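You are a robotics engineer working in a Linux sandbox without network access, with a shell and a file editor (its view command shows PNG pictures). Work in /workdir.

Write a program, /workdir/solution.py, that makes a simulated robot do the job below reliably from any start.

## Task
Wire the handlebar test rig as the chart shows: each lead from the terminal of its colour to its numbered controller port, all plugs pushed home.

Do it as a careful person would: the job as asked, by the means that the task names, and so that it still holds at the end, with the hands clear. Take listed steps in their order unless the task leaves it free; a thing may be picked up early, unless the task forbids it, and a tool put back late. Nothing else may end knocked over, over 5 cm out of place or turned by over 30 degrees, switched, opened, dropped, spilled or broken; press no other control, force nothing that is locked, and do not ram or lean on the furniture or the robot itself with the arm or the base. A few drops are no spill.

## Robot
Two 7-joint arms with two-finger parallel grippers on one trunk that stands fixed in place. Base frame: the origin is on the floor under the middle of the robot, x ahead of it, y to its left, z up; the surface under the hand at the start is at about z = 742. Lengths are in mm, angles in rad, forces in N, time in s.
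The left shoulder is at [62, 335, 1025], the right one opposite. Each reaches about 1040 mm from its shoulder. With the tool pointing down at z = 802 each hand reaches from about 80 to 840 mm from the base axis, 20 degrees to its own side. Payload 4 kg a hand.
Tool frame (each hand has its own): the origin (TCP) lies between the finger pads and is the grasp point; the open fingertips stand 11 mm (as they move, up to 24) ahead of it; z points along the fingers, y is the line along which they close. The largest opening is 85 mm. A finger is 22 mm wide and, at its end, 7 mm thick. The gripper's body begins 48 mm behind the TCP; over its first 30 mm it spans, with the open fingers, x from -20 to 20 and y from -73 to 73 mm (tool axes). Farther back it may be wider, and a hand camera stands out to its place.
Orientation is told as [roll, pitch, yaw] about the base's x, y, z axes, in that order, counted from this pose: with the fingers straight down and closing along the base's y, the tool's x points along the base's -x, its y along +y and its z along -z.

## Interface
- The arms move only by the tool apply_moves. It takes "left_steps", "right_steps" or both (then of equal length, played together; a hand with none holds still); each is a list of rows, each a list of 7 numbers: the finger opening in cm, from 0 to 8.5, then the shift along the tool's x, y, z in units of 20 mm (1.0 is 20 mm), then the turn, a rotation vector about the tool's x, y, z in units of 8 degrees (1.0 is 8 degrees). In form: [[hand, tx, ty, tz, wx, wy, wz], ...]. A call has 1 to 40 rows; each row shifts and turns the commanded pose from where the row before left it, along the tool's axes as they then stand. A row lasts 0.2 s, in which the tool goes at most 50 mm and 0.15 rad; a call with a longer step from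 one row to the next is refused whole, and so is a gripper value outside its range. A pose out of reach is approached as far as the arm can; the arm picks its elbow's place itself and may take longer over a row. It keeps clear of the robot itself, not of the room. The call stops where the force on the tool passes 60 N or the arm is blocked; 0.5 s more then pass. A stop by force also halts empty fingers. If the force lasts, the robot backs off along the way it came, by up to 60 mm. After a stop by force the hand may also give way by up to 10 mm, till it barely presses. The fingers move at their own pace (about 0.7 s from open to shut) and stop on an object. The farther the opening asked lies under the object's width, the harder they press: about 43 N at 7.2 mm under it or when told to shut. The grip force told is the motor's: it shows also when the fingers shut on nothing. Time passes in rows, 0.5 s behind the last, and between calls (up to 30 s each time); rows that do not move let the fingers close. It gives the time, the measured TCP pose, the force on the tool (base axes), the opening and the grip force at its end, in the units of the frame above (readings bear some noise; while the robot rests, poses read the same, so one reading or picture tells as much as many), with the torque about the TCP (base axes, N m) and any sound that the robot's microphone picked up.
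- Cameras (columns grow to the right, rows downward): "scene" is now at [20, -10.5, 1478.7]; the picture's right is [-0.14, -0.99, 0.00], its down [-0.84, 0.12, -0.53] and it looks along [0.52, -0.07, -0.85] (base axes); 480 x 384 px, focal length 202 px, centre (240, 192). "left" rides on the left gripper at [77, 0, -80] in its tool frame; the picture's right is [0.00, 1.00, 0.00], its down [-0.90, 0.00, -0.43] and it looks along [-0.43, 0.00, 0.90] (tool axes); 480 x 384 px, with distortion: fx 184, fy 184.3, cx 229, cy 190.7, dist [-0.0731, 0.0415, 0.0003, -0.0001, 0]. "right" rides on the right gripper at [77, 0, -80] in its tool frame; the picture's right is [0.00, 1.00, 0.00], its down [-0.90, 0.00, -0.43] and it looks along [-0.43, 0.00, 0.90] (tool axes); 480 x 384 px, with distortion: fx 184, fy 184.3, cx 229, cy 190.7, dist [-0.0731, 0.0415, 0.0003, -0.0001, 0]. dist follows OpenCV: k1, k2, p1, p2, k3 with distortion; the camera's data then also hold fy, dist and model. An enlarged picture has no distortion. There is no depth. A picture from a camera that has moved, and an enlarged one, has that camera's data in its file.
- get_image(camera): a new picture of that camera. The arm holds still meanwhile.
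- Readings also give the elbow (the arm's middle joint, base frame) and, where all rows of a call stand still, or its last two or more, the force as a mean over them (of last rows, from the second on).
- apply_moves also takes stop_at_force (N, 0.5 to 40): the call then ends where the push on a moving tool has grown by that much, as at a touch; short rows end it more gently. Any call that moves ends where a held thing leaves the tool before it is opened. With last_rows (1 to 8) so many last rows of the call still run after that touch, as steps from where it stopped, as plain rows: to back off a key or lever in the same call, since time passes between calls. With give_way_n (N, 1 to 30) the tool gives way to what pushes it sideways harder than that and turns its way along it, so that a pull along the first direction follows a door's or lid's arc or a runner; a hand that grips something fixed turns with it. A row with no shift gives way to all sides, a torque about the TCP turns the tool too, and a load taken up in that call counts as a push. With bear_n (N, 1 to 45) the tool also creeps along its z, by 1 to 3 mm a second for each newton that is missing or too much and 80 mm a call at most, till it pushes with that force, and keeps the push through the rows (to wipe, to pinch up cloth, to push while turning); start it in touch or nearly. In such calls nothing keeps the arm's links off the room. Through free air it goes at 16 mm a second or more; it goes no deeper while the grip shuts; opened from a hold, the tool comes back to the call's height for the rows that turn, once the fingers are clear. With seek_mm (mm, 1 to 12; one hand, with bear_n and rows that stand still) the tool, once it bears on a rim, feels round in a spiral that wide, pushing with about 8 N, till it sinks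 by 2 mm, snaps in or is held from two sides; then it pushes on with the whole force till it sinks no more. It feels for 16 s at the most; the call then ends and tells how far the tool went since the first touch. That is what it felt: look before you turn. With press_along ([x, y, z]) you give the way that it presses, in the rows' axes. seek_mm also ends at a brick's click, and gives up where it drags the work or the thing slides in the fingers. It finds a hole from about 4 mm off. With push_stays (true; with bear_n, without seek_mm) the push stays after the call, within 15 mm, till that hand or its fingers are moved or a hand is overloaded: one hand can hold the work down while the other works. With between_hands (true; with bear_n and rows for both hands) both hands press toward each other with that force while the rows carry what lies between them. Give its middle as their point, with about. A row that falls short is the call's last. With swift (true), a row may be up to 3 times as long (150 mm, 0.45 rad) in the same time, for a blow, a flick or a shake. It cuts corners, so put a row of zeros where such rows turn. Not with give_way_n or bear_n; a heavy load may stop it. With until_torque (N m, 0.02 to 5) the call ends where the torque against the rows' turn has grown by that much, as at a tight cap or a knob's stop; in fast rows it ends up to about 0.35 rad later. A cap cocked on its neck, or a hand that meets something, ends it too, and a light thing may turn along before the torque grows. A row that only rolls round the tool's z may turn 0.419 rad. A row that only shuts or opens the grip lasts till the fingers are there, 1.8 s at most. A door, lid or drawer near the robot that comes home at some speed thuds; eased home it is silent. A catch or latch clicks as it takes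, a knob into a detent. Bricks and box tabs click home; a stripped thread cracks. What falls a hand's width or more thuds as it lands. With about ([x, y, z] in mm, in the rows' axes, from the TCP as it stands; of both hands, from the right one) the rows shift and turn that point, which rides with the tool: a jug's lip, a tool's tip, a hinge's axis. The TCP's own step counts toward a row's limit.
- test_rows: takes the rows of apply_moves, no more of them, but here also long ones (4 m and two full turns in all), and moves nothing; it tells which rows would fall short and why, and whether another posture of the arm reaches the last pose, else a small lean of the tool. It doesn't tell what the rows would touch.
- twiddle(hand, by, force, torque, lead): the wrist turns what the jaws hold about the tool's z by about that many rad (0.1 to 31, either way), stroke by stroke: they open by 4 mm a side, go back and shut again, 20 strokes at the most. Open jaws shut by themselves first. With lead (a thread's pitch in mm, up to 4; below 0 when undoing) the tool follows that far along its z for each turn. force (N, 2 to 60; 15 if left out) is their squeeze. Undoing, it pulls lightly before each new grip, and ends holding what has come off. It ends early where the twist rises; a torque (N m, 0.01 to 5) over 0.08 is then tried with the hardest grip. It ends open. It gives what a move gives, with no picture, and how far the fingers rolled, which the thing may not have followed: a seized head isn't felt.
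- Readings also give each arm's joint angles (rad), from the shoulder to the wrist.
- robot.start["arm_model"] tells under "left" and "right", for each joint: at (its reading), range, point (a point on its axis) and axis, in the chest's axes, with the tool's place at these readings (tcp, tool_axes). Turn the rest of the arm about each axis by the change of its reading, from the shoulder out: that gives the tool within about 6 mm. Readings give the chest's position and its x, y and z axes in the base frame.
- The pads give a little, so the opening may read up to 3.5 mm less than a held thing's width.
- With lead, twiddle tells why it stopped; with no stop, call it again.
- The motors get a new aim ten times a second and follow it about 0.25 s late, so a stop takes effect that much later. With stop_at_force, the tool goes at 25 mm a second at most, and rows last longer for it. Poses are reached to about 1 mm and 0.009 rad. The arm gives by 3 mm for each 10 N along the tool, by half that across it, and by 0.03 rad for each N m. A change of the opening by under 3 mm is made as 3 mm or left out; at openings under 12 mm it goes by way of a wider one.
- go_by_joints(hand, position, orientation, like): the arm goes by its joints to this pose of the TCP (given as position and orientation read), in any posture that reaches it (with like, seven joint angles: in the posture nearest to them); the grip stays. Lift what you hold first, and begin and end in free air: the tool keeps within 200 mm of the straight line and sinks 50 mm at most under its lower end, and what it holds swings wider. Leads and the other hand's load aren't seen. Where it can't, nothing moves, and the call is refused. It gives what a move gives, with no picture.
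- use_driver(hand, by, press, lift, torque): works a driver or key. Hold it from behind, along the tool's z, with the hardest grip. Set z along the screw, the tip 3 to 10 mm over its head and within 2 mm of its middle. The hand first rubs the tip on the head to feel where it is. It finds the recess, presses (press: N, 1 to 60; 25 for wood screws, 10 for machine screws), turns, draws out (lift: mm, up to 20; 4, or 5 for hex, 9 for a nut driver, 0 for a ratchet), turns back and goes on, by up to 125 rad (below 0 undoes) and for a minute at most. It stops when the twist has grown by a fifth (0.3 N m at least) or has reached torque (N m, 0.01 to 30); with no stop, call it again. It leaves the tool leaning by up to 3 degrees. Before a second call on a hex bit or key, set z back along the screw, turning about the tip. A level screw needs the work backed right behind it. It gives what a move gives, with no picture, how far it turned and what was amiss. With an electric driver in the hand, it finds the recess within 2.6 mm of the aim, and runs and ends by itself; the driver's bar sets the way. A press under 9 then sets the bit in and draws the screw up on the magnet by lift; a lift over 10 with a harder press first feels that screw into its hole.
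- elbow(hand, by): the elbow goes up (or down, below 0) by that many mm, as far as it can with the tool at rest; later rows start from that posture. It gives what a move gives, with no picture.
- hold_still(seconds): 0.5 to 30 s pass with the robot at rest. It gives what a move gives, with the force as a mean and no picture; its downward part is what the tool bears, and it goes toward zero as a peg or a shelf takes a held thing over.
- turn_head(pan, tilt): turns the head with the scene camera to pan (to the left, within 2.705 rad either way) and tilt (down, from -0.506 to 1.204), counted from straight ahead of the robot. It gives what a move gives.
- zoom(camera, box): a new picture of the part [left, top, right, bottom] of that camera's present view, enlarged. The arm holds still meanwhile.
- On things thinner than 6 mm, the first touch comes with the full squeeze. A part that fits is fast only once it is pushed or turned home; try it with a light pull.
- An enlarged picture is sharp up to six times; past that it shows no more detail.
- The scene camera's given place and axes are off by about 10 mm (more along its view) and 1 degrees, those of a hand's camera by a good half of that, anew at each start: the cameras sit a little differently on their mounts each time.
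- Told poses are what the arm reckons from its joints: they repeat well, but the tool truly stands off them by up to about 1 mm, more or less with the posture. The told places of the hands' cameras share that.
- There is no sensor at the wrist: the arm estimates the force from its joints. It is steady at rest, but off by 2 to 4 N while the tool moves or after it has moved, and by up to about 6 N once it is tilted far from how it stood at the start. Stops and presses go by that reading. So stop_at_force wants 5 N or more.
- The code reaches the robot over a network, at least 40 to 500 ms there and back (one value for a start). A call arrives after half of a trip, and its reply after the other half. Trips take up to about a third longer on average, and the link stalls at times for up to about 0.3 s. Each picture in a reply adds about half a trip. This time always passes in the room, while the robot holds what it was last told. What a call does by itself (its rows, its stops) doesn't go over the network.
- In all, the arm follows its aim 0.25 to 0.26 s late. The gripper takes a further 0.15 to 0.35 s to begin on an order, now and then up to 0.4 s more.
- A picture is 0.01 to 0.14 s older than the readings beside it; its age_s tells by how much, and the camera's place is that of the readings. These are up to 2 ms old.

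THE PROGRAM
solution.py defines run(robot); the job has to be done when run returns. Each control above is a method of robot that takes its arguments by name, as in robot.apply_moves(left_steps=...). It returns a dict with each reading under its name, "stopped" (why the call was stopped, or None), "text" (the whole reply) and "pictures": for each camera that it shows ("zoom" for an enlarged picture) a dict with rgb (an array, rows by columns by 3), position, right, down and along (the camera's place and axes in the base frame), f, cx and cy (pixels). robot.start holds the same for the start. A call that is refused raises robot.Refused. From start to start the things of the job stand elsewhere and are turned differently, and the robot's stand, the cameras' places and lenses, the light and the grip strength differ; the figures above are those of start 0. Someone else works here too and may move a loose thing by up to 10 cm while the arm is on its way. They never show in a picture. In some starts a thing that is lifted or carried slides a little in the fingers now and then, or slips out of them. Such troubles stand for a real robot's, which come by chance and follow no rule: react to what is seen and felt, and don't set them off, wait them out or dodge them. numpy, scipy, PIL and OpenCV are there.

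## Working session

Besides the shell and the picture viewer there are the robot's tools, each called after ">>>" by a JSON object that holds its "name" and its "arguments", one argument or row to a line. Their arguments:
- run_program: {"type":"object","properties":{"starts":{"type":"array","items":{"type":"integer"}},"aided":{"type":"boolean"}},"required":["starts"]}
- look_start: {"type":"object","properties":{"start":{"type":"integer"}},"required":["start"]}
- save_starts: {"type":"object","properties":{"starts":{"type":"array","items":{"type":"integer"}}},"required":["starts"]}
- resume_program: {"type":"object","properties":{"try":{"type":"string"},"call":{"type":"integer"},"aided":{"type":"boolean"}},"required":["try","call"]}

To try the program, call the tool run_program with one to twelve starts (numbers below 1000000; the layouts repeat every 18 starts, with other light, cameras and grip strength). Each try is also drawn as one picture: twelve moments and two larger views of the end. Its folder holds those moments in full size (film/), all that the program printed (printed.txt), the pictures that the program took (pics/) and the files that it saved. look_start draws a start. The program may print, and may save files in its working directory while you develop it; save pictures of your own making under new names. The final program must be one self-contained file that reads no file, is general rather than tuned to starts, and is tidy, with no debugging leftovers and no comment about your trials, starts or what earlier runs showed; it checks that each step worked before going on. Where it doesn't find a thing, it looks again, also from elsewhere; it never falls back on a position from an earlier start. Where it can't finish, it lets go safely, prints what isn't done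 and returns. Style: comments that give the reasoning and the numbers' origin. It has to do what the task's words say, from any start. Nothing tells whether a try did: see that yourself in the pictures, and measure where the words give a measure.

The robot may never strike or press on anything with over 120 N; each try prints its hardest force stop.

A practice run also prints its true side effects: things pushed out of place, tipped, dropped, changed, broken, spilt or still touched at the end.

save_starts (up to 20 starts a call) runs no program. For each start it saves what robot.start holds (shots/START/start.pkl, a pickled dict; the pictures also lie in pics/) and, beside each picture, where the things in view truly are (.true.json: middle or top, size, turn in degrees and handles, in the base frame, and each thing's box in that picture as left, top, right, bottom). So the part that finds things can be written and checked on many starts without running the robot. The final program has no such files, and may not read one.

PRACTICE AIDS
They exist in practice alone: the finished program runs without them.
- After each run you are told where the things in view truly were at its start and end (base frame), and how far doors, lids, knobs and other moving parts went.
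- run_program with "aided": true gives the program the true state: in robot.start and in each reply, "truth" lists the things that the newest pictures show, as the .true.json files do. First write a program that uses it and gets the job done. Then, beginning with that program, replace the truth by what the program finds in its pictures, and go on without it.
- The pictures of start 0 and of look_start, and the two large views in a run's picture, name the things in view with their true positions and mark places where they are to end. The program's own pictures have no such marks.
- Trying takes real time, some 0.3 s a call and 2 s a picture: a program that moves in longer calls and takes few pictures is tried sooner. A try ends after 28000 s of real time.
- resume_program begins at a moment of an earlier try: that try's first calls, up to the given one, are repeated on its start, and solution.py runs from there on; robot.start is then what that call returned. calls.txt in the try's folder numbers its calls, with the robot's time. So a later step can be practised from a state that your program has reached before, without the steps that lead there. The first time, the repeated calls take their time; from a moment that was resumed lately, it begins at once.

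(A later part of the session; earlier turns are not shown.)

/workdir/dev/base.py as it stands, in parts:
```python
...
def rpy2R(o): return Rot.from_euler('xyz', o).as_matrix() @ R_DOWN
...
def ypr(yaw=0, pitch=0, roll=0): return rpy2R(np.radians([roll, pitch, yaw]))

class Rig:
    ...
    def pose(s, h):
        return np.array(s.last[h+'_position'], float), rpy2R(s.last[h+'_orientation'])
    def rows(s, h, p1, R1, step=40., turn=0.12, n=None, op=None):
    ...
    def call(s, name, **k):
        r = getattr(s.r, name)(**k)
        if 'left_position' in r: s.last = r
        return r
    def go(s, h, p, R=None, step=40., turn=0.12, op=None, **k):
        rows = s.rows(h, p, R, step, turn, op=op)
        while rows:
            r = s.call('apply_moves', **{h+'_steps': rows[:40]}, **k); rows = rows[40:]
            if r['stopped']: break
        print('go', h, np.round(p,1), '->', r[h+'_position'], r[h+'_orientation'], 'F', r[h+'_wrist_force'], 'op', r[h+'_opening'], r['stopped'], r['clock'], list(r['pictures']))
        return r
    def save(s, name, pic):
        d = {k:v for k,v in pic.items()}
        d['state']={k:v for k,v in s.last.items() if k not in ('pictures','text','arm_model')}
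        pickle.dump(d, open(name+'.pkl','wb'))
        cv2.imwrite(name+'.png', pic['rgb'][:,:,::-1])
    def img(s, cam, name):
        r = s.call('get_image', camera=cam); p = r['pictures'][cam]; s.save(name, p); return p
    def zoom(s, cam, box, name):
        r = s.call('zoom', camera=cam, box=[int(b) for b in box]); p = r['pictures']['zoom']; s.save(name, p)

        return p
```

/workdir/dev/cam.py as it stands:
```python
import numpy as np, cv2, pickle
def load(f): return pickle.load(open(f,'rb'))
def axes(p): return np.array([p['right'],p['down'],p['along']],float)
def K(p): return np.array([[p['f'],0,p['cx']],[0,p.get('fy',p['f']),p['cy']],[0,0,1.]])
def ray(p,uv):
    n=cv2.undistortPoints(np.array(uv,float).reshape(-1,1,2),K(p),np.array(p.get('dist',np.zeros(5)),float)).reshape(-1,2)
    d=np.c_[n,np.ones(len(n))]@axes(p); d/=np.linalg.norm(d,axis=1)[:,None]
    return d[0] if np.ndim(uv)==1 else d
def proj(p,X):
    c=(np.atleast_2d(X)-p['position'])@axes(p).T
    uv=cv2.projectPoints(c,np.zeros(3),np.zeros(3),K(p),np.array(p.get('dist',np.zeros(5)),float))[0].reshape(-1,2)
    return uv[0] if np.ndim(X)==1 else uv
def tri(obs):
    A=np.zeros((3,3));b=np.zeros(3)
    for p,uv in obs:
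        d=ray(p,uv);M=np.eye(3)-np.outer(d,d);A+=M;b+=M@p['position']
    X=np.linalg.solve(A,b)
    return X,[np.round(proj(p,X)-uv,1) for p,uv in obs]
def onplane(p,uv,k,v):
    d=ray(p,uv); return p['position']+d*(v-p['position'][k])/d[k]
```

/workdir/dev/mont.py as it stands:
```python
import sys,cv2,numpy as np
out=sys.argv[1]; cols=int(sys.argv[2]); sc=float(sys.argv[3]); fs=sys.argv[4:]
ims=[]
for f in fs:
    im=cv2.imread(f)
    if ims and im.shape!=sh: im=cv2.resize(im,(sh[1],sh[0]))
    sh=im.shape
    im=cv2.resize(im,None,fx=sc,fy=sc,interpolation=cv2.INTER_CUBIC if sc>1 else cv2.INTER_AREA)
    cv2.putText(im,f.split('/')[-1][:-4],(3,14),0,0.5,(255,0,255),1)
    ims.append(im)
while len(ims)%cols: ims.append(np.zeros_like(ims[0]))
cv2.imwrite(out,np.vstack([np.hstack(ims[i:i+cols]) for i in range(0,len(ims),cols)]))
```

View /workdir/v/a.png

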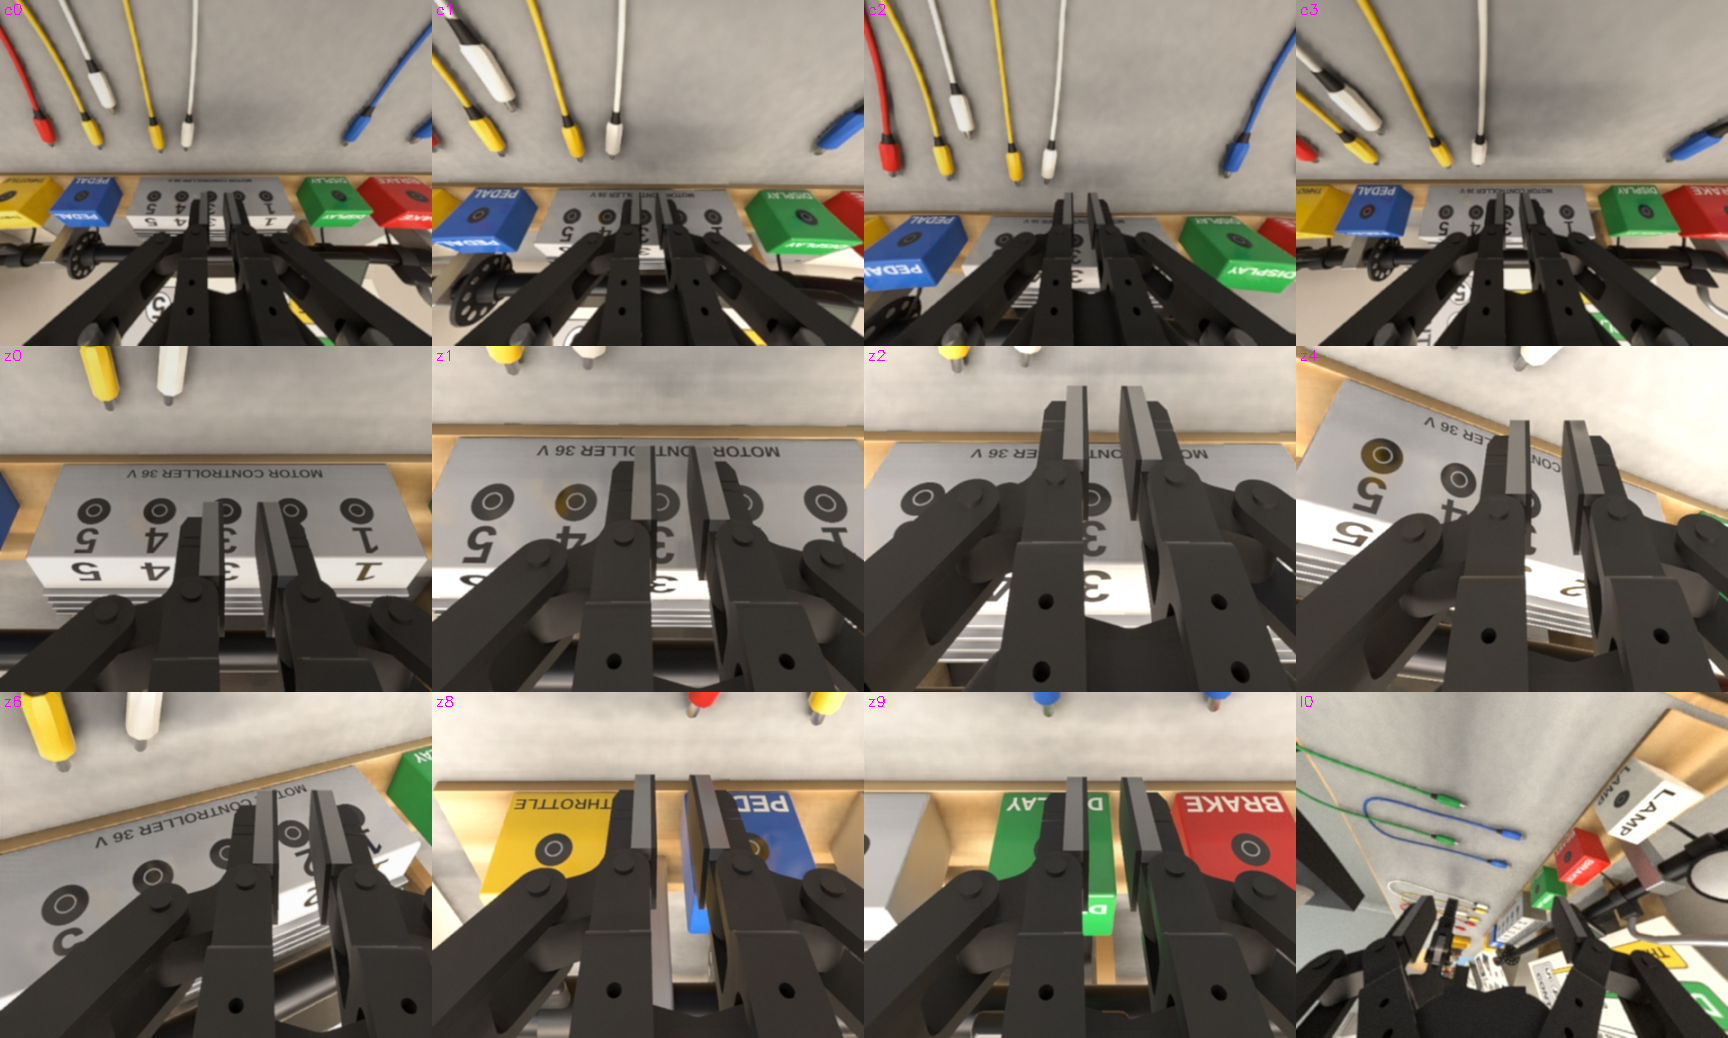

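View /workdir/v/b.png

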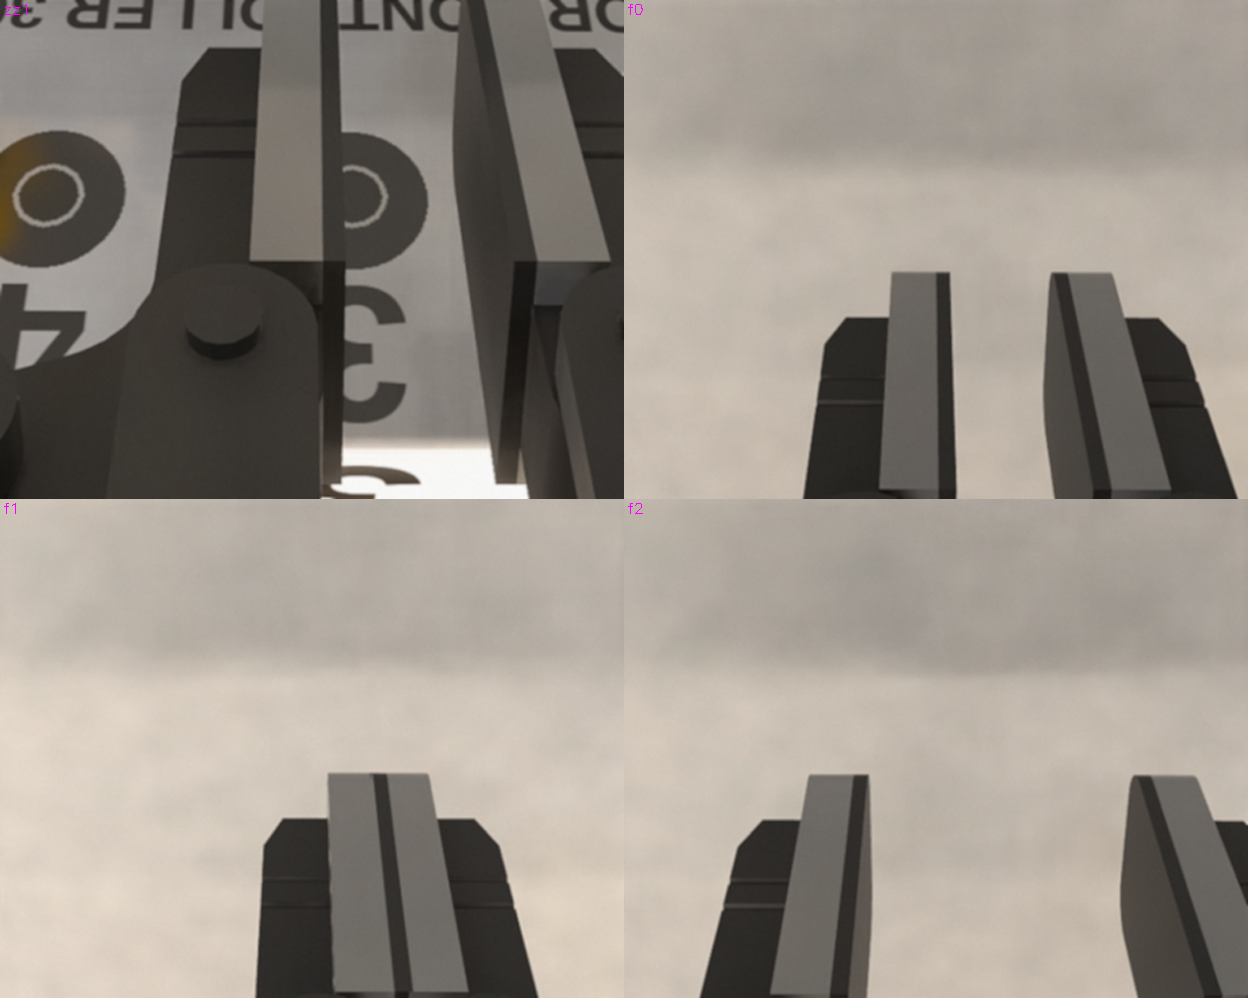

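View /workdir/runs/004_start0/film.png

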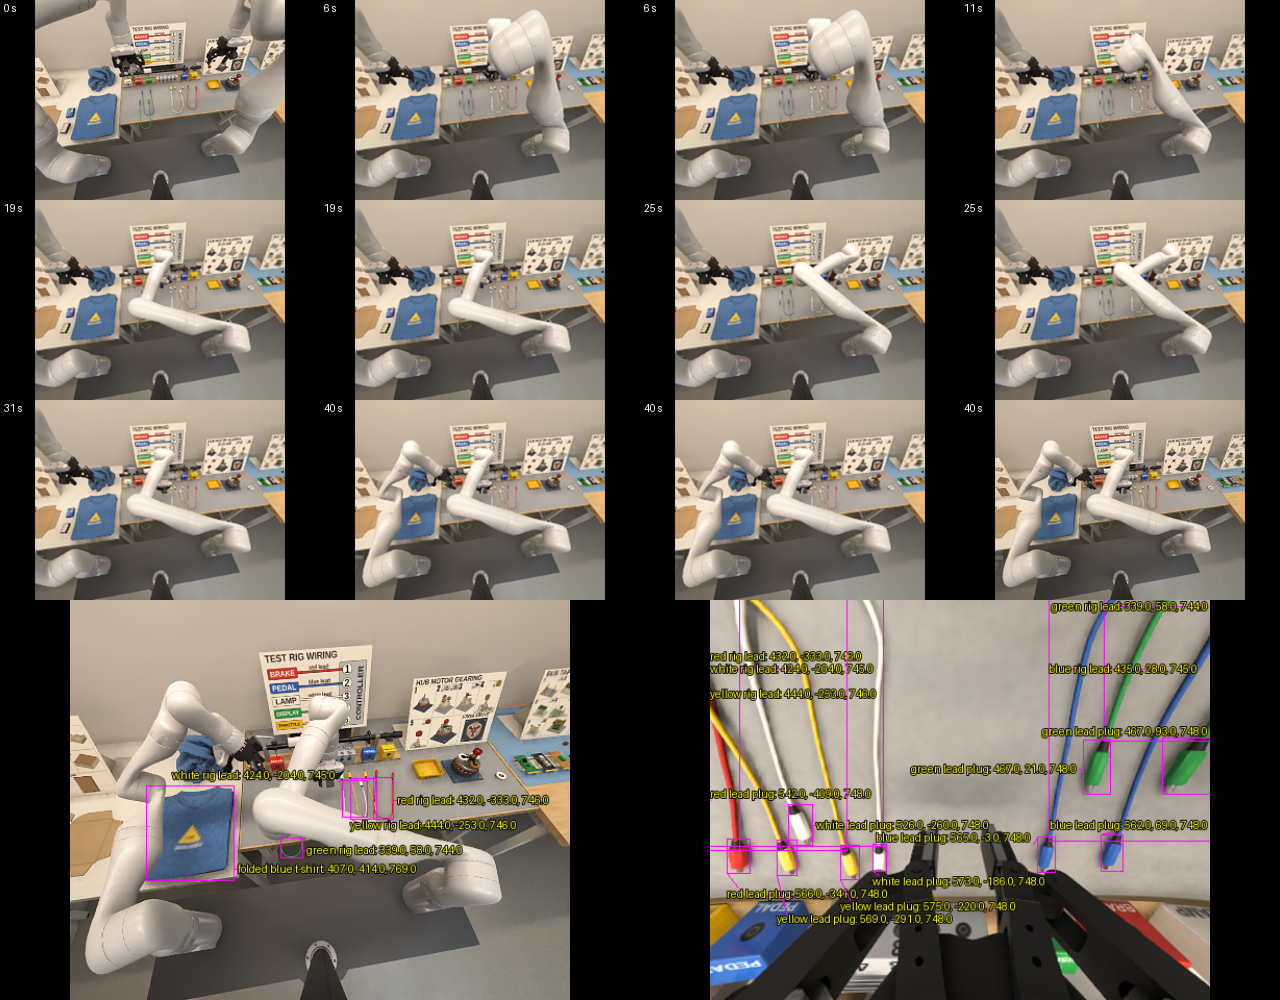

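```bash
cd /workdir; cat > dev/ba1.py <<'EOF'
import sys;sys.path.insert(0,'dev')
from cam import *
from base import *
from scipy.optimize import least_squares
from scipy.ndimage import map_coordinates
np.set_printoptions(precision=2,suppress=True,linewidth=150)
def warp(p,c,half=20,res=0.2):
    a=np.arange(-half,half+res/2,res)
    Y,Z=np.meshgrid(a,a)
    X=c+np.stack([0*Y,-Y,-Z],-1).reshape(-1,3)
    uv=proj(p,X).astype(np.float32).reshape(len(a),len(a),2)-0.5
    return cv2.remap(p['rgb'],uv[...,0],uv[...,1],cv2.INTER_LINEAR),a
def find(p,c):
    w,a=warp(p,c)
    g=cv2.GaussianBlur(w.max(2).astype(np.float32),(0,0),1)
    r=np.hypot(*np.meshgrid(np.arange(-55,56)*.2,np.arange(-55,56)*.2))
    t=np.where(r<8,0.,1.)+0.8*np.exp(-((r-3.5)/.5)**2)
    m=cv2.matchTemplate(g,t.astype(np.float32),cv2.TM_CCOEFF_NORMED,mask=(r<10).astype(np.float32))
    m[~np.isfinite(m)]=0
    _,s,_,(x,y)=cv2.minMaxLoc(m)
    x+=55;y+=55
    th=np.linspace(0,2*np.pi,72,endpoint=False); 
    for it in range(2):
        rr=np.arange(32,49,.25)
        pr=map_coordinates(g,[y+np.outer(np.sin(th),rr),x+np.outer(np.cos(th),rr)],order=1)
        d=np.gradient(pr,axis=1); d=np.maximum(d-0.5*d.max(1,keepdims=True),0)+1e-9
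        re=(d*rr).sum(1)/d.sum(1)
        A=np.c_[np.ones(72),np.cos(th),np.sin(th),np.cos(2*th),np.sin(2*th)]
        k=np.linalg.lstsq(A,re,rcond=None)[0]; e=(re-A@k).std()*.2
        x+=k[1];y+=k[2]
    P=c+np.array([0,-(x*.2-20),-(y*.2-20)])
    return s,e,k[0]*.2,proj(p,P)
if __name__=='__main__':
    off=[335,246,158,67,33.5,0,-33.5,-67,-158,-247]
    obs=[]
    for f in [f'runs/004_start0/{a}{k}.pkl' for a in 'cz' for k in range(10)]+[f'runs/003_start0/r{k}.pkl' for k in range(6)]:
        p=load(f)
        for i,o in enumerate(off):
            c=np.array([640,-153+o,782.])
            cc=(c-p['position'])@axes(p).T
            if abs(cc[0]/cc[2])>1.2: continue
            uv=proj(p,c)
            if not(20<uv[0]<460 and 20<uv[1]<364): continue
            s,e,r,uv=find(p,c)
            if s>0.75 and e<0.15: obs.append((p,i,uv,f,r))
    print(len(obs),np.bincount([o[1] for o in obs]))
    def cam(p,x):
        st=p['state'];Rt=rpy2R(st['right_orientation'])
        q=dict(p);q['position']=p['position']+Rt@x[:3]
        A=Rot.from_rotvec(x[3:6]).as_matrix()@axes(p);q['right'],q['down'],q['along']=A
        return q
    ids=sorted({o[1] for o in obs})
    def res(x):
        S=x[6:].reshape(-1,3);out=[]
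        for p,i,uv,f,r in obs:
            q=cam(p,x);X=S[ids.index(i)]
            out+=list((proj(q,X)-uv)*np.linalg.norm(X-q['position'])/p['f'])
        return np.array(out)
    x0=np.r_[np.zeros(6),np.array([[640,-157+off[i],786] for i in ids]).ravel()]
    r=least_squares(res,x0,loss='soft_l1',f_scale=.3,x_scale='jac')
    print(r.x[:3],np.degrees(r.x[3:6]),r.fun.std())
    for i,S in zip(ids,r.x[6:].reshape(-1,3)): print(i,S)
    for o,e in zip(obs,r.fun.reshape(-1,2)): print(o[3][-6:-4],o[1],e,round(o[4],2),end=' | ')
EOF
python3 dev/ba1.py
```

```text
83 [ 1  3  9 13  7  6 14 17  9  4]
[ 3.37 -7.96 -6.9 ] [-0.13 -0.08  0.16] 0.22692958653174022
0 [655.55 200.97 772.03]
1 [637.36  90.47 783.75]
2 [636.88  -0.41 784.46]
3 [637.06 -92.29 784.21]
4 [ 636.65 -126.26  784.18]
5 [ 637.07 -160.62  784.05]
6 [ 637.22 -194.52  784.09]
7 [ 637.14 -228.57  784.06]
8 [ 637.14 -320.98  784.04]
9 [ 637.03 -410.98  784.18]
c0 2 [ 0.11 -0.04] 8.15 | c0 3 [0.17 0.01] 7.98 | c0 6 [ 0.09 -0.05] 8.03 | c0 7 [ 0.03 -0.07] 8.03 | c0 8 [-0.13 -0.17] 8.13 | c1 2 [-0.1  -0.13] 8.11 | c1 3 [ 0.13 -0.03] 8.1 | c1 6 [ 0.29 -0.05] 8.06 | c1 7 [0.41 0.04] 8.11 | c1 8 [0.65 0.03] 8.23 | c2 2 [-0.12 -0.01] 8.21 | c2 8 [ 0.01 -0.19] 8.3 | c3 2 [ 0.11 -0.04] 8.05 | c3 3 [ 0.07 -0.  ] 8.05 | c3 6 [ 0.03 -0.04] 7.99 | c3 7 [0.03 0.03] 8.1 | c3 8 [-0.05  0.11] 8.15 | c4 6 [-0.04 -0.04] 8.36 | c4 7 [ 0.04 -0.06] 8.38 | c4 8 [ 0.06 -0.19] 8.56 | c5 2 [0.02 0.35] 8.05 | c5 3 [-0.07  0.25] 7.94 | c5 8 [-0.52  0.28] 8.0 | c6 2 [0.1  0.49] 8.1 | c6 7 [-0.01  0.06] 8.16 | c7 4 [-0.2   0.23] 7.97 | c7 7 [-0.24  0.33] 8.04 | c7 8 [-0.29  0.34] 8.1 | c8 5 [0.05 0.23] 8.11 | c8 6 [0.02 0.34] 8.09 | c8 7 [0.06 0.2 ] 8.16 | c8 9 [0.09 0.39] 8.01 | c9 0 [ 0. -0.] 8.1 | c9 1 [0.06 0.36] 8.05 | c9 3 [0.05 0.63] 8.19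 | c9 4 [-0.01  0.35] 8.13 | c9 5 [0.13 0.43] 8.21 | z0 3 [-0.02 -0.22] 8.17 | z0 6 [-0.13 -0.16] 8.19 | z0 7 [-0.11 -0.23] 8.2 | z1 3 [-0.05 -0.11] 8.24 | z1 6 [ 0.06 -0.03] 8.28 | z1 7 [ 0.15 -0.09] 8.27 | z3 3 [-0.02 -0.09] 8.18 | z3 6 [-0.1  -0.06] 8.21 | z3 7 [-0.09 -0.07] 8.23 | z4 6 [-0.3  -0.04] 8.54 | z4 7 [-0.19 -0.08] 8.58 | z5 3 [-0.25  0.08] 8.12 | z6 7 [-0.25 -0.05] 8.37 | z7 4 [-0.11  0.1 ] 8.23 | z7 7 [-0.25  0.29] 8.18 | z8 9 [-0.36  0.11] 8.25 | z9 1 [ 0.03 -0.01] 8.25 | r0 1 [-0.08 -0.26] 7.99 | r0 2 [-0.28  0.03] 8.06 | r0 3 [0.03 0.15] 7.95 | r0 4 [ 0.07 -0.11] 7.99 | r0 6 [-0.    0.06] 7.92 | r0 7 [-0.06  0.03] 7.89 | r0 8 [-0.26  0.05] 8.1 | r0 9 [-0.22  0.06] 8.04 | r1 2 [-0.02 -0.03] 8.12 | r1 3 [-0.   -0.08] 8.11 | r1 4 [ 0.07 -0.34] 8.14 | r1 5 [-0.27 -0.16] 8.15 | r1 6 [-0.11 -0.04] 8.13 | r1 7 [-0.11 -0.08] 8.14 | r2 2 [ 0.82 -0.19] 8.03 | r2 3 [ 0.48 -0.14] 8.01 | r2 4 [ 0.56 -0.33] 7.98 | r2 5 [ 0.18 -0.27] 8.02 | r2 6 [0.31 0.02] 8.0 | r2 7 [ 0.36 -0.11] 8.05 | r2 8 [ 0.46 -0.08] 8.17 | r3 3 [-0.32 -0.01] 8.15 | r3 4 [-0.23 -0.15] 8.16 | r3 5 [-0.59 -0.08] 8.17 | r3 6 [-0.42  0.12] 8.16 | r4 5 [ 0.06 -0.26] 8.14 | r4 6 [ 0.22 -0.12] 8.18 | r4 7 [ 0.37 -0.11] 8.19 | r4 9 [ 0.85 -0.25] 8.19 | 
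```

```bash
cd /workdir; cat > dev/e3.py <<'EOF'
def plugs(r,col):
    return [t for t in r['truth'] if t['name']==col+' lead plug']
def run(robot):
    g = Rig(robot)
    g.go('left', [450, 350, 1050], ypr())
    r=g.call('go_by_joints',hand='right',position=[500,-300,950],orientation=[0,0,0],like=[-0.265, 0.511, -0.881, 1.403, 0.393, 1.408, 2.525])
    print(r['text'])
    def one(tag,P,yaw,S):
        R=ypr(yaw); h='right'
        a=np.array([np.cos(np.radians(yaw)),np.sin(np.radians(yaw)),0])
        G=np.array(P,float)-a*3
        g.go(h,G+[0,0,60],R,op=2.4)
        g.go(h,G+[0,0,26],R)
        g.zoom(h,[180,170,280,250],tag+'0')
        g.go(h,G+[0,0,10],R,step=2,stop_at_force=5)
        r=g.call('hold_still',seconds=0.5); print(r['right_position'],r['right_wrist_force'])
        p,_=g.pose(h)
        g.go(h,p+[0,0,1.5],R)
        r=g.go(h,g.pose(h)[0],R,op=0)
        r=g.call('hold_still',seconds=0.5); print(r['right_position'],r['right_wrist_force'],r['right_opening'],r['right_grip_force'])
        z=g.pose(h)[0][2]-748
        g.zoom(h,[180,170,280,250],tag+'1')
        g.go(h,G+[0,0,70],R,step=15)
        g.zoom(h,[180,170,280,250],tag+'2')
        T=np.array(S,float)+[-27,0,z]
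        g.go(h,T+[-25,0,20],ypr(),step=20)
        g.go(h,T+[-8,0,0],ypr(),step=10)
        g.go(h,T+[-8,0,0],ypr(),step=10)
        g.zoom(h,[180,170,280,250],tag+'3')
        r=g.call('get_image',camera=h);print(r['truth'])
        for k in range(12):
            r=g.go(h,g.pose(h)[0]+[2.5,0,0],ypr(),step=10)
            if 'sound' in r['text'] or 'click' in r['text']: print(r['text'])
            if k in(3,5): g.zoom(h,[180,170,280,250],tag+'4%d'%k)
            if r['right_wrist_force'][0]<-40: break
        g.zoom(h,[180,170,280,250],tag+'5')
        g.go(h,g.pose(h)[0],ypr(),op=2.2)
        g.go(h,g.pose(h)[0]+[-10,0,30],ypr())
        g.zoom(h,[150,120,310,248],tag+'6')
        g.go(h,[520,-280,950],ypr(),op=8.5)
        r=g.call('get_image',camera=h);g.save(tag+'7',r['pictures'][h])
        print(plugs(r,'yellow'))
        return r
    r=one('a',[569,-291,748],-3,[637,-410.7,784])
    t=[t for t in plugs(r,'yellow') if t['centre'][2]<760][0]
    one('b',t['centre'],t['yaw']+90,[637,-228.5,784])
    g.img('scene','s')
EOF
cat dev/base.py dev/e3.py > solution.py
```

```text
(no output)
```

>>> {"name": "run_program", "arguments": {
  "starts": [0],
  "aided": true
}}

```text
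start 0: the program ran to its end; ended at 74 s after 75 calls; force stops 0; side effects: none; picture: runs/005_start0/film.png
truly, at the start (base frame, mm): white rig lead middle [424.0, -204.0, 745.0]; white lead plug middle [573.0, -186.0, 748.0], turned -100.0 degrees; white lead plug middle [526.0, -260.0, 748.0], turned -88.0 degrees; red rig lead middle [432.0, -333.0, 746.0]; red lead plug middle [566.0, -341.0, 748.0], turned -109.0 degrees; red lead plug middle [542.0, -409.0, 748.0], turned -111.0 degrees; green rig lead middle [339.0, 58.0, 744.0]; green lead plug middle [467.0, 93.0, 748.0], turned -91.0 degrees; green lead plug middle [467.0, 21.0, 748.0], turned -91.0 degrees; blue rig lead middle [435.0, 28.0, 745.0]; blue lead plug middle [562.0, 69.0, 748.0], turned -88.0 degrees; blue lead plug middle [565.0, -3.0, 748.0], turned -88.0 degrees; yellow rig lead middle [444.0, -253.0, 746.0]; yellow lead plug middle [575.0, -220.0, 748.0], turned -89.0 degrees; yellow lead plug middle [569.0, -291.0, 748.0], turned -93.0 degrees; scrap tray middle [552.0, -569.0, 756.0], turned -90.0 degrees
truly, at the end (base frame, mm): white rig lead middle [425.0, -206.0, 746.0]; white lead plug middle [573.0, -186.0, 748.0], turned -99.0 degrees; white lead plug middle [527.0, -262.0, 749.0], turned -80.0 degrees; red rig lead middle [433.0, -332.0, 746.0]; red lead plug middle [566.0, -341.0, 748.0], turned -109.0 degrees; red lead plug middle [542.0, -409.0, 748.0], turned -111.0 degrees; green rig lead middle [339.0, 58.0, 744.0]; green lead plug middle [467.0, 93.0, 748.0], turned -91.0 degrees; green lead plug middle [467.0, 21.0, 748.0], turned -91.0 degrees; blue rig lead middle [435.0, 28.0, 745.0]; blue lead plug middle [562.0, 69.0, 748.0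], turned -88.0 degrees; blue lead plug middle [565.0, -3.0, 748.0], turned -88.0 degrees; yellow rig lead middle [502.0, -318.0, 761.0]; yellow lead plug middle [623.0, -229.0, 784.0], turned -90.0 degrees; yellow lead plug middle [623.0, -411.0, 784.0], turned -90.0 degrees; folded blue t-shirt middle [407.0, 414.0, 769.0], turned -89.0 degrees
.0, 784.0], 'size': [12.0, 12.0, 48.0], 'yaw': -90.0, 'tilt': 90, 'foot_top_z': [778.0, 790.0]}, {'name': 'yellow lead plug', 'centre': [623.0, -411.0, 784.0], 'size': [12.0, 12.0, 48.0], 'yaw': -90.0, 'tilt': 90, 'foot_top_z': [778.0, 790.0]}, {'name': 'folded blue t-shirt', 'centre': [407.0, 414.0, 769.0], 'size': [286.0, 372.0, 20.0], 'yaw': -89.0, 'tilt': 0, 'foot_top_z': [760.0, 779.0]}]
go right [ 604.8 -228.   803.3] -> [604.8, -228.4, 803.3] [0.002, 0.005, 0.0] F [-0.2, -0.1, -1.0] op 12.0 None 60.8 []
go right [ 607.3 -228.4  803.3] -> [607.3, -227.7, 803.4] [0.0, -0.004, 0.002] F [0.7, -0.6, -0.6] op 12.0 None 61.5 []
go right [ 609.8 -227.7  803.4] -> [609.7, -228.0, 803.8] [0.0, -0.004, 0.0] F [0.3, 0.1, -1.1] op 12.0 None 62.3 []
go right [ 612.2 -228.   803.8] -> [612.1, -228.9, 803.0] [0.0, 0.007, 0.0] F [-1.2, -1.3, -1.8] op 12.0 None 63.0 []
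go right [ 614.6 -228.9  803. ] -> [612.9, -228.8, 803.0] [-0.003, 0.005, 0.0] F [-4.8, -1.3, -2.7] op 12.0 None 63.9 []
go right [ 615.4 -228.8  803. ] -> [614.2, -228.9, 803.1] [0.002, 0.005, -0.002] F [-7.5, -1.7, -0.4] op 12.0 None 64.7 []
go right [ 616.7 -228.9  803.1] -> [615.1, -228.9, 802.9] [-0.005, 0.0, -0.001] F [-10.5, -1.7, 0.2] op 12.0 None 65.5 []
go right [ 617.6 -228.9  802.9] -> [615.9, -229.0, 802.9] [0.0, 0.006, -0.002] F [-14.1, -3.4, 1.4] op 12.0 None 66.4 []
go right [ 618.4 -229.   802.9] -> [618.2, -228.9, 802.9] [0.0, -0.004, 0.0] F [-14.2, -3.7, 0.6] op 12.0 None 67.1 []
go right [ 620.7 -228.9  802.9] -> [620.1, -228.9, 803.1] [0.004, 0.005, 0.0] F [-14.7, -3.0, 2.3] op 12.0 None 67.9 []
go right [ 622.6 -228.9  803.1] -> [620.4, -228.7, 803.0] [-0.006, 0.003, 0.002] F [-19.8, -3.1, 3.5] op 12.0 None 68.6 []
go right [ 622.9 -228.7  803. ] -> [620.4, -228.9, 803.0] [0.002, 0.003, 0.002] F [-23.4, -2.9, 4.1] op 12.0 None 69.4 []
go right [ 620.4 -228.9  803. ] -> [626.3, -225.7, 802.9] [0.009, -0.007, 0.002] F [-11.5, 1.3, 1.3] op 21.6 None 71.6 []
go right [ 616.3 -225.7  832.9] -> [621.4, -228.3, 833.0] [-0.002, -0.021, -0.007] F [0.3, -0.3, -1.7] op 21.6 None 72.4 []
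go right [ 520 -280  950] -> [520.7, -280.7, 950.8] [0.003, -0.002, 0.002] F [0.6, 0.2, -1.1] op 85.2 None 74.2 []
[{'name': 'yellow lead plug', 'centre': [623.0, -229.0, 784.0], 'size': [12.0, 12.0, 48.0], 'yaw': -90.0, 'tilt': 90, 'foot_top_z': [778.0, 790.0]}, {'name': 'yellow lead plug', 'centre': [623.0, -411.0, 784.0], 'size': [12.0, 12.0, 48.0], 'yaw': -90.0, 'tilt': 90, 'foot_top_z': [778.0, 790.0]}]
```

```bash
cd /workdir; d=$(ls -d runs/* | tail -1); cut -c1-200 $d/printed.txt; ls $d/*.png
```

```text
go left [ 450  350 1050] -> [449.8, 350.2, 1050.2] [-0.004, 0.0, 0.002] F [-2.7, 0.6, 0.3] op 85.2 None 2.1 []
clock: 17.9
left_position: [450.1, 350.1, 1050.1]
left_orientation: [-0.002, 0.0, 0.004]
left_wrist_force: [-2.2, 0.1, 0.2]
left_ft_torque: [-0.11, -0.28, -0.08]
left_opening: 85.2
left_grip_force: 0.1
left_joint angles: [-0.483, 0.25, -0.55, 1.599, 0.131, 1.332, 3.056]
left_elbow: [146.0, 382.2, 1433.2]
right_position: [500.3, -300.2, 950.2]
right_orientation: [-0.002, 0.003, -0.004]
right_wrist_force: [0.4, -0.3, 0.7]
right_ft_torque: [0.09, 0.1, 0.01]
right_opening: 85.2
right_grip_force: 0.1
right_joint angles: [-0.538, 0.593, -0.956, 1.642, 0.517, 1.185, 2.595]
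right_elbow: [253.8, -455.0, 1375.8]
chest position: [-0.1, -0.1, 1024.8]
chest axes: [[1.0, 0.0, 0.0], [0.0, 1.0, 0.0], [0.0, 0.0, 1.0]]
head pan, tilt: [-0.136, 1.016]
go right [ 566.  -290.8  808. ] -> [565.6, -290.5, 807.9] [0.005, -0.004, -0.047] F [0.3, -0.7, -1.0] op 24.0 None 19.7 []
go right [ 566.  -290.8  774. ] -> [566.3, -290.3, 774.4] [-0.003, -0.002, -0.056] F [0.2, -0.2, -0.4] op 24.0 None 20.5 []
go right [ 566.  -290.8  758. ] -> [566.4, -291.3, 766.1] [-0.002, -0.002, -0.056] F [-0.9, -0.8, 1.4] op 24.0 stopped in row 7 (right hand): the force on the tool changed by as much as was asked; the
[566.4, -291.3, 766.1] [-0.8, -0.8, 0.8]
go right [ 566.4 -291.3  767.6] -> [566.4, -291.2, 767.5] [-0.002, 0.007, -0.045] F [-0.4, 0.0, 1.3] op 24.0 None 24.4 []
go right [ 566.4 -291.2  767.5] -> [566.4, -290.7, 767.7] [0.002, -0.004, -0.054] F [0.3, -1.3, 0.6] op 12.0 None 25.7 []
[566.3, -290.7, 767.6] [0.3, -1.2, 0.6] 12.0 42.9
go right [ 566.  -290.8  818. ] -> [566.6, -291.3, 818.2] [0.004, 0.003, -0.056] F [0.3, -0.1, -0.7] op 12.0 None 28.2 []
go right [ 585.  -410.7  823.6] -> [584.7, -410.2, 823.2] [-0.004, -0.005, 0.0] F [0.2, -0.1, -0.3] op 12.0 None 30.4 []
go right [ 602.  -410.7  803.6] -> [601.8, -410.9, 803.2] [-0.002, 0.003, 0.0] F [-0.8, -0.5, -0.9] op 12.0 None 31.5 []
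go right [ 602.  -410.7  803.6] -> [601.8, -410.6, 803.6] [0.007, 0.002, 0.0] F [-0.2, -0.5, -0.6] op 12.0 None 32.3 []
[{'name': 'white rig lead', 'centre': [424.0, -205.0, 745.0], 'corners': [[343.0, -218.0, 745.0], [504.0, -261.0, 748.0], [551.0, -183.0, 748.0], [353.0, -163.0, 744.0]], 'top_z': 748.0}, {'name': 'wh
go right [ 604.3 -410.6  803.6] -> [604.9, -410.9, 803.5] [-0.002, 0.003, 0.0] F [-0.3, 1.1, -1.0] op 12.0 None 33.3 []
go right [ 607.4 -410.9  803.5] -> [607.4, -410.2, 803.9] [-0.004, -0.005, 0.0] F [-0.7, -0.2, -1.2] op 12.0 None 34.0 []
go right [ 609.9 -410.2  803.9] -> [609.5, -410.4, 803.7] [0.009, 0.002, 0.0] F [0.4, 0.4, -1.0] op 12.0 None 34.8 []
go right [ 612.  -410.4  803.7] -> [611.1, -411.1, 803.5] [-0.002, 0.005, -0.002] F [-1.4, -1.5, -2.4] op 12.0 None 35.6 []
go right [ 613.6 -411.1  803.5] -> [612.4, -411.2, 803.5] [-0.005, 0.003, 0.004] F [-4.7, -1.9, -2.1] op 12.0 None 36.6 []
go right [ 614.9 -411.2  803.5] -> [613.6, -411.1, 803.6] [0.0, 0.004, 0.002] F [-8.1, -2.2, -1.6] op 12.0 None 37.3 []
go right [ 616.1 -411.1  803.6] -> [614.5, -411.4, 803.3] [-0.004, 0.0, 0.002] F [-11.1, -1.6, 0.0] op 12.0 None 38.2 []
go right [ 617.  -411.4  803.3] -> [615.3, -411.0, 803.5] [0.003, 0.007, -0.007] F [-14.4, -0.9, 1.6] op 12.0 None 38.9 []
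go right [ 617.8 -411.   803.5] -> [615.8, -411.1, 803.5] [-0.002, 0.004, 0.0] F [-17.7, -1.7, 2.5] op 12.0 None 39.8 []
go right [ 618.3 -411.1  803.5] -> [619.2, -411.0, 803.4] [0.002, -0.002, -0.002] F [-16.5, -1.4, 1.9] op 12.0 None 40.5 []
go right [ 621.7 -411.   803.4] -> [620.2, -411.2, 803.2] [0.002, 0.0, 0.0] F [-19.2, -2.2, 3.5] op 12.0 None 41.3 []
go right [ 622.7 -411.2  803.2] -> [620.3, -411.2, 803.1] [0.002, 0.006, 0.0] F [-24.5, -1.7, 5.1] op 12.0 None 42.0 []
go right [ 620.3 -411.2  803.1] -> [626.3, -408.6, 802.9] [-0.002, -0.005, 0.007] F [-12.3, 1.9, 2.0] op 21.6 None 44.2 []
go right [ 616.3 -408.6  832.9] -> [621.8, -410.9, 833.5] [-0.005, -0.023, -0.003] F [0.7, 0.0, -0.1] op 21.6 None 45.0 []
go right [ 520 -280  950] -> [519.1, -280.7, 951.2] [0.0, -0.002, 0.002] F [-0.3, -0.4, 0.2] op 85.2 None 46.9 []
[{'name': 'yellow lead plug', 'centre': [576.0, -220.0, 748.0], 'size': [12.0, 12.0, 48.0], 'yaw': -93.0, 'tilt': 90, 'foot_top_z': [742.0, 754.0]}, {'name': 'yellow lead plug', 'centre': [623.0, -411
go right [ 573.  -219.8  808. ] -> [573.5, -218.3, 808.3] [0.001, 0.007, -0.053] F [-0.1, -0.3, -0.4] op 24.4 None 48.6 []
go right [ 573.  -219.8  774. ] -> [573.1, -219.6, 773.7] [0.0, -0.001, -0.052] F [-0.1, -0.1, 0.4] op 24.4 None 49.4 []
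go right [ 573.  -219.8  758. ] -> [573.1, -220.3, 765.8] [0.0, -0.002, -0.054] F [0.3, 1.0, 0.8] op 24.4 stopped in row 7 (right hand): the force on the tool changed by as much as was asked; the comm
[573.1, -220.4, 765.9] [0.8, 0.9, 0.1]
go right [ 573.1 -220.4  767.4] -> [573.2, -220.4, 767.1] [0.002, -0.004, -0.054] F [0.5, 0.7, 0.2] op 24.4 None 53.3 []
go right [ 573.2 -220.4  767.1] -> [573.3, -220.4, 767.0] [0.002, 0.006, -0.054] F [-0.1, -0.4, 0.0] op 12.0 None 54.5 []
[573.4, -220.4, 767.1] [0.2, -0.1, -0.1] 12.0 43.0
go right [ 573.  -219.8  818. ] -> [572.3, -219.8, 818.7] [0.002, 0.002, -0.049] F [0.6, -0.2, -1.1] op 12.0 None 57.0 []
go right [ 585.  -228.5  823.1] -> [584.7, -228.4, 822.5] [0.002, -0.005, 0.0] F [-0.2, 0.8, -0.1] op 12.0 None 57.9 []
go right [ 602.  -228.5  803.1] -> [601.9, -228.6, 802.5] [0.0, -0.004, 0.0] F [0.1, -0.7, 0.0] op 12.0 None 59.1 []
go right [ 602.  -228.5  803.1] -> [602.3, -228.0, 803.3] [-0.007, 0.005, 0.002] F [0.2, 0.6, -1.1] op 12.0 None 59.8 []
[{'name': 'white rig lead', 'centre': [425.0, -207.0, 747.0], 'corners': [[344.0, -216.0, 745.0], [506.0, -266.0, 751.0], [551.0, -183.0, 748.0], [353.0, -164.0, 744.0]], 'top_z': 752.0}, {'name': 'wh
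go right [ 604.8 -228.   803.3] -> [604.8, -228.4, 803.3] [0.002, 0.005, 0.0] F [-0.2, -0.1, -1.0] op 12.0 None 60.8 []
go right [ 607.3 -228.4  803.3] -> [607.3, -227.7, 803.4] [0.0, -0.004, 0.002] F [0.7, -0.6, -0.6] op 12.0 None 61.5 []
go right [ 609.8 -227.7  803.4] -> [609.7, -228.0, 803.8] [0.0, -0.004, 0.0] F [0.3, 0.1, -1.1] op 12.0 None 62.3 []
go right [ 612.2 -228.   803.8] -> [612.1, -228.9, 803.0] [0.0, 0.007, 0.0] F [-1.2, -1.3, -1.8] op 12.0 None 63.0 []
go right [ 614.6 -228.9  803. ] -> [612.9, -228.8, 803.0] [-0.003, 0.005, 0.0] F [-4.8, -1.3, -2.7] op 12.0 None 63.9 []
go right [ 615.4 -228.8  803. ] -> [614.2, -228.9, 803.1] [0.002, 0.005, -0.002] F [-7.5, -1.7, -0.4] op 12.0 None 64.7 []
go right [ 616.7 -228.9  803.1] -> [615.1, -228.9, 802.9] [-0.005, 0.0, -0.001] F [-10.5, -1.7, 0.2] op 12.0 None 65.5 []
go right [ 617.6 -228.9  802.9] -> [615.9, -229.0, 802.9] [0.0, 0.006, -0.002] F [-14.1, -3.4, 1.4] op 12.0 None 66.4 []
go right [ 618.4 -229.   802.9] -> [618.2, -228.9, 802.9] [0.0, -0.004, 0.0] F [-14.2, -3.7, 0.6] op 12.0 None 67.1 []
go right [ 620.7 -228.9  802.9] -> [620.1, -228.9, 803.1] [0.004, 0.005, 0.0] F [-14.7, -3.0, 2.3] op 12.0 None 67.9 []
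go right [ 622.6 -228.9  803.1] -> [620.4, -228.7, 803.0] [-0.006, 0.003, 0.002] F [-19.8, -3.1, 3.5] op 12.0 None 68.6 []
go right [ 622.9 -228.7  803. ] -> [620.4, -228.9, 803.0] [0.002, 0.003, 0.002] F [-23.4, -2.9, 4.1] op 12.0 None 69.4 []
go right [ 620.4 -228.9  803. ] -> [626.3, -225.7, 802.9] [0.009, -0.007, 0.002] F [-11.5, 1.3, 1.3] op 21.6 None 71.6 []
go right [ 616.3 -225.7  832.9] -> [621.4, -228.3, 833.0] [-0.002, -0.021, -0.007] F [0.3, -0.3, -1.7] op 21.6 None 72.4 []
go right [ 520 -280  950] -> [520.7, -280.7, 950.8] [0.003, -0.002, 0.002] F [0.6, 0.2, -1.1] op 85.2 None 74.2 []
[{'name': 'yellow lead plug', 'centre': [623.0, -229.0, 784.0], 'size': [12.0, 12.0, 48.0], 'yaw': -90.0, 'tilt': 90, 'foot_top_z': [778.0, 790.0]}, {'name': 'yellow lead plug', 'centre': [623.0, -411
runs/005_start0/a0.png
runs/005_start0/a1.png
runs/005_start0/a2.png
runs/005_start0/a3.png
runs/005_start0/a43.png
runs/005_start0/a45.png
runs/005_start0/a5.png
runs/005_start0/a6.png
runs/005_start0/a7.png
runs/005_start0/b0.png
runs/005_start0/b1.png
runs/005_start0/b2.png
runs/005_start0/b3.png
runs/005_start0/b43.png
runs/005_start0/b45.png
runs/005_start0/b5.png
runs/005_start0/b6.png
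runs/005_start0/b7.png
runs/005_start0/film.png
runs/005_start0/s.png
```

```bash
cd /workdir/runs/005_start0; python3 ../../dev/mont.py ../../v/a.png 4 0.9 a0.png a1.png a2.png a3.png a43.png a45.png a5.png a6.png a7.png b6.png b7.png s.png; grep -n "stopped in row" printed.txt | head -1 | cut -c 100-500
```

```text
, 1.4] op 24.0 stopped in row 7 (right hand): the force on the tool changed by as much as was asked; the commanded pose now lies on the row's line, as far along as the tool got 22.6 []
```

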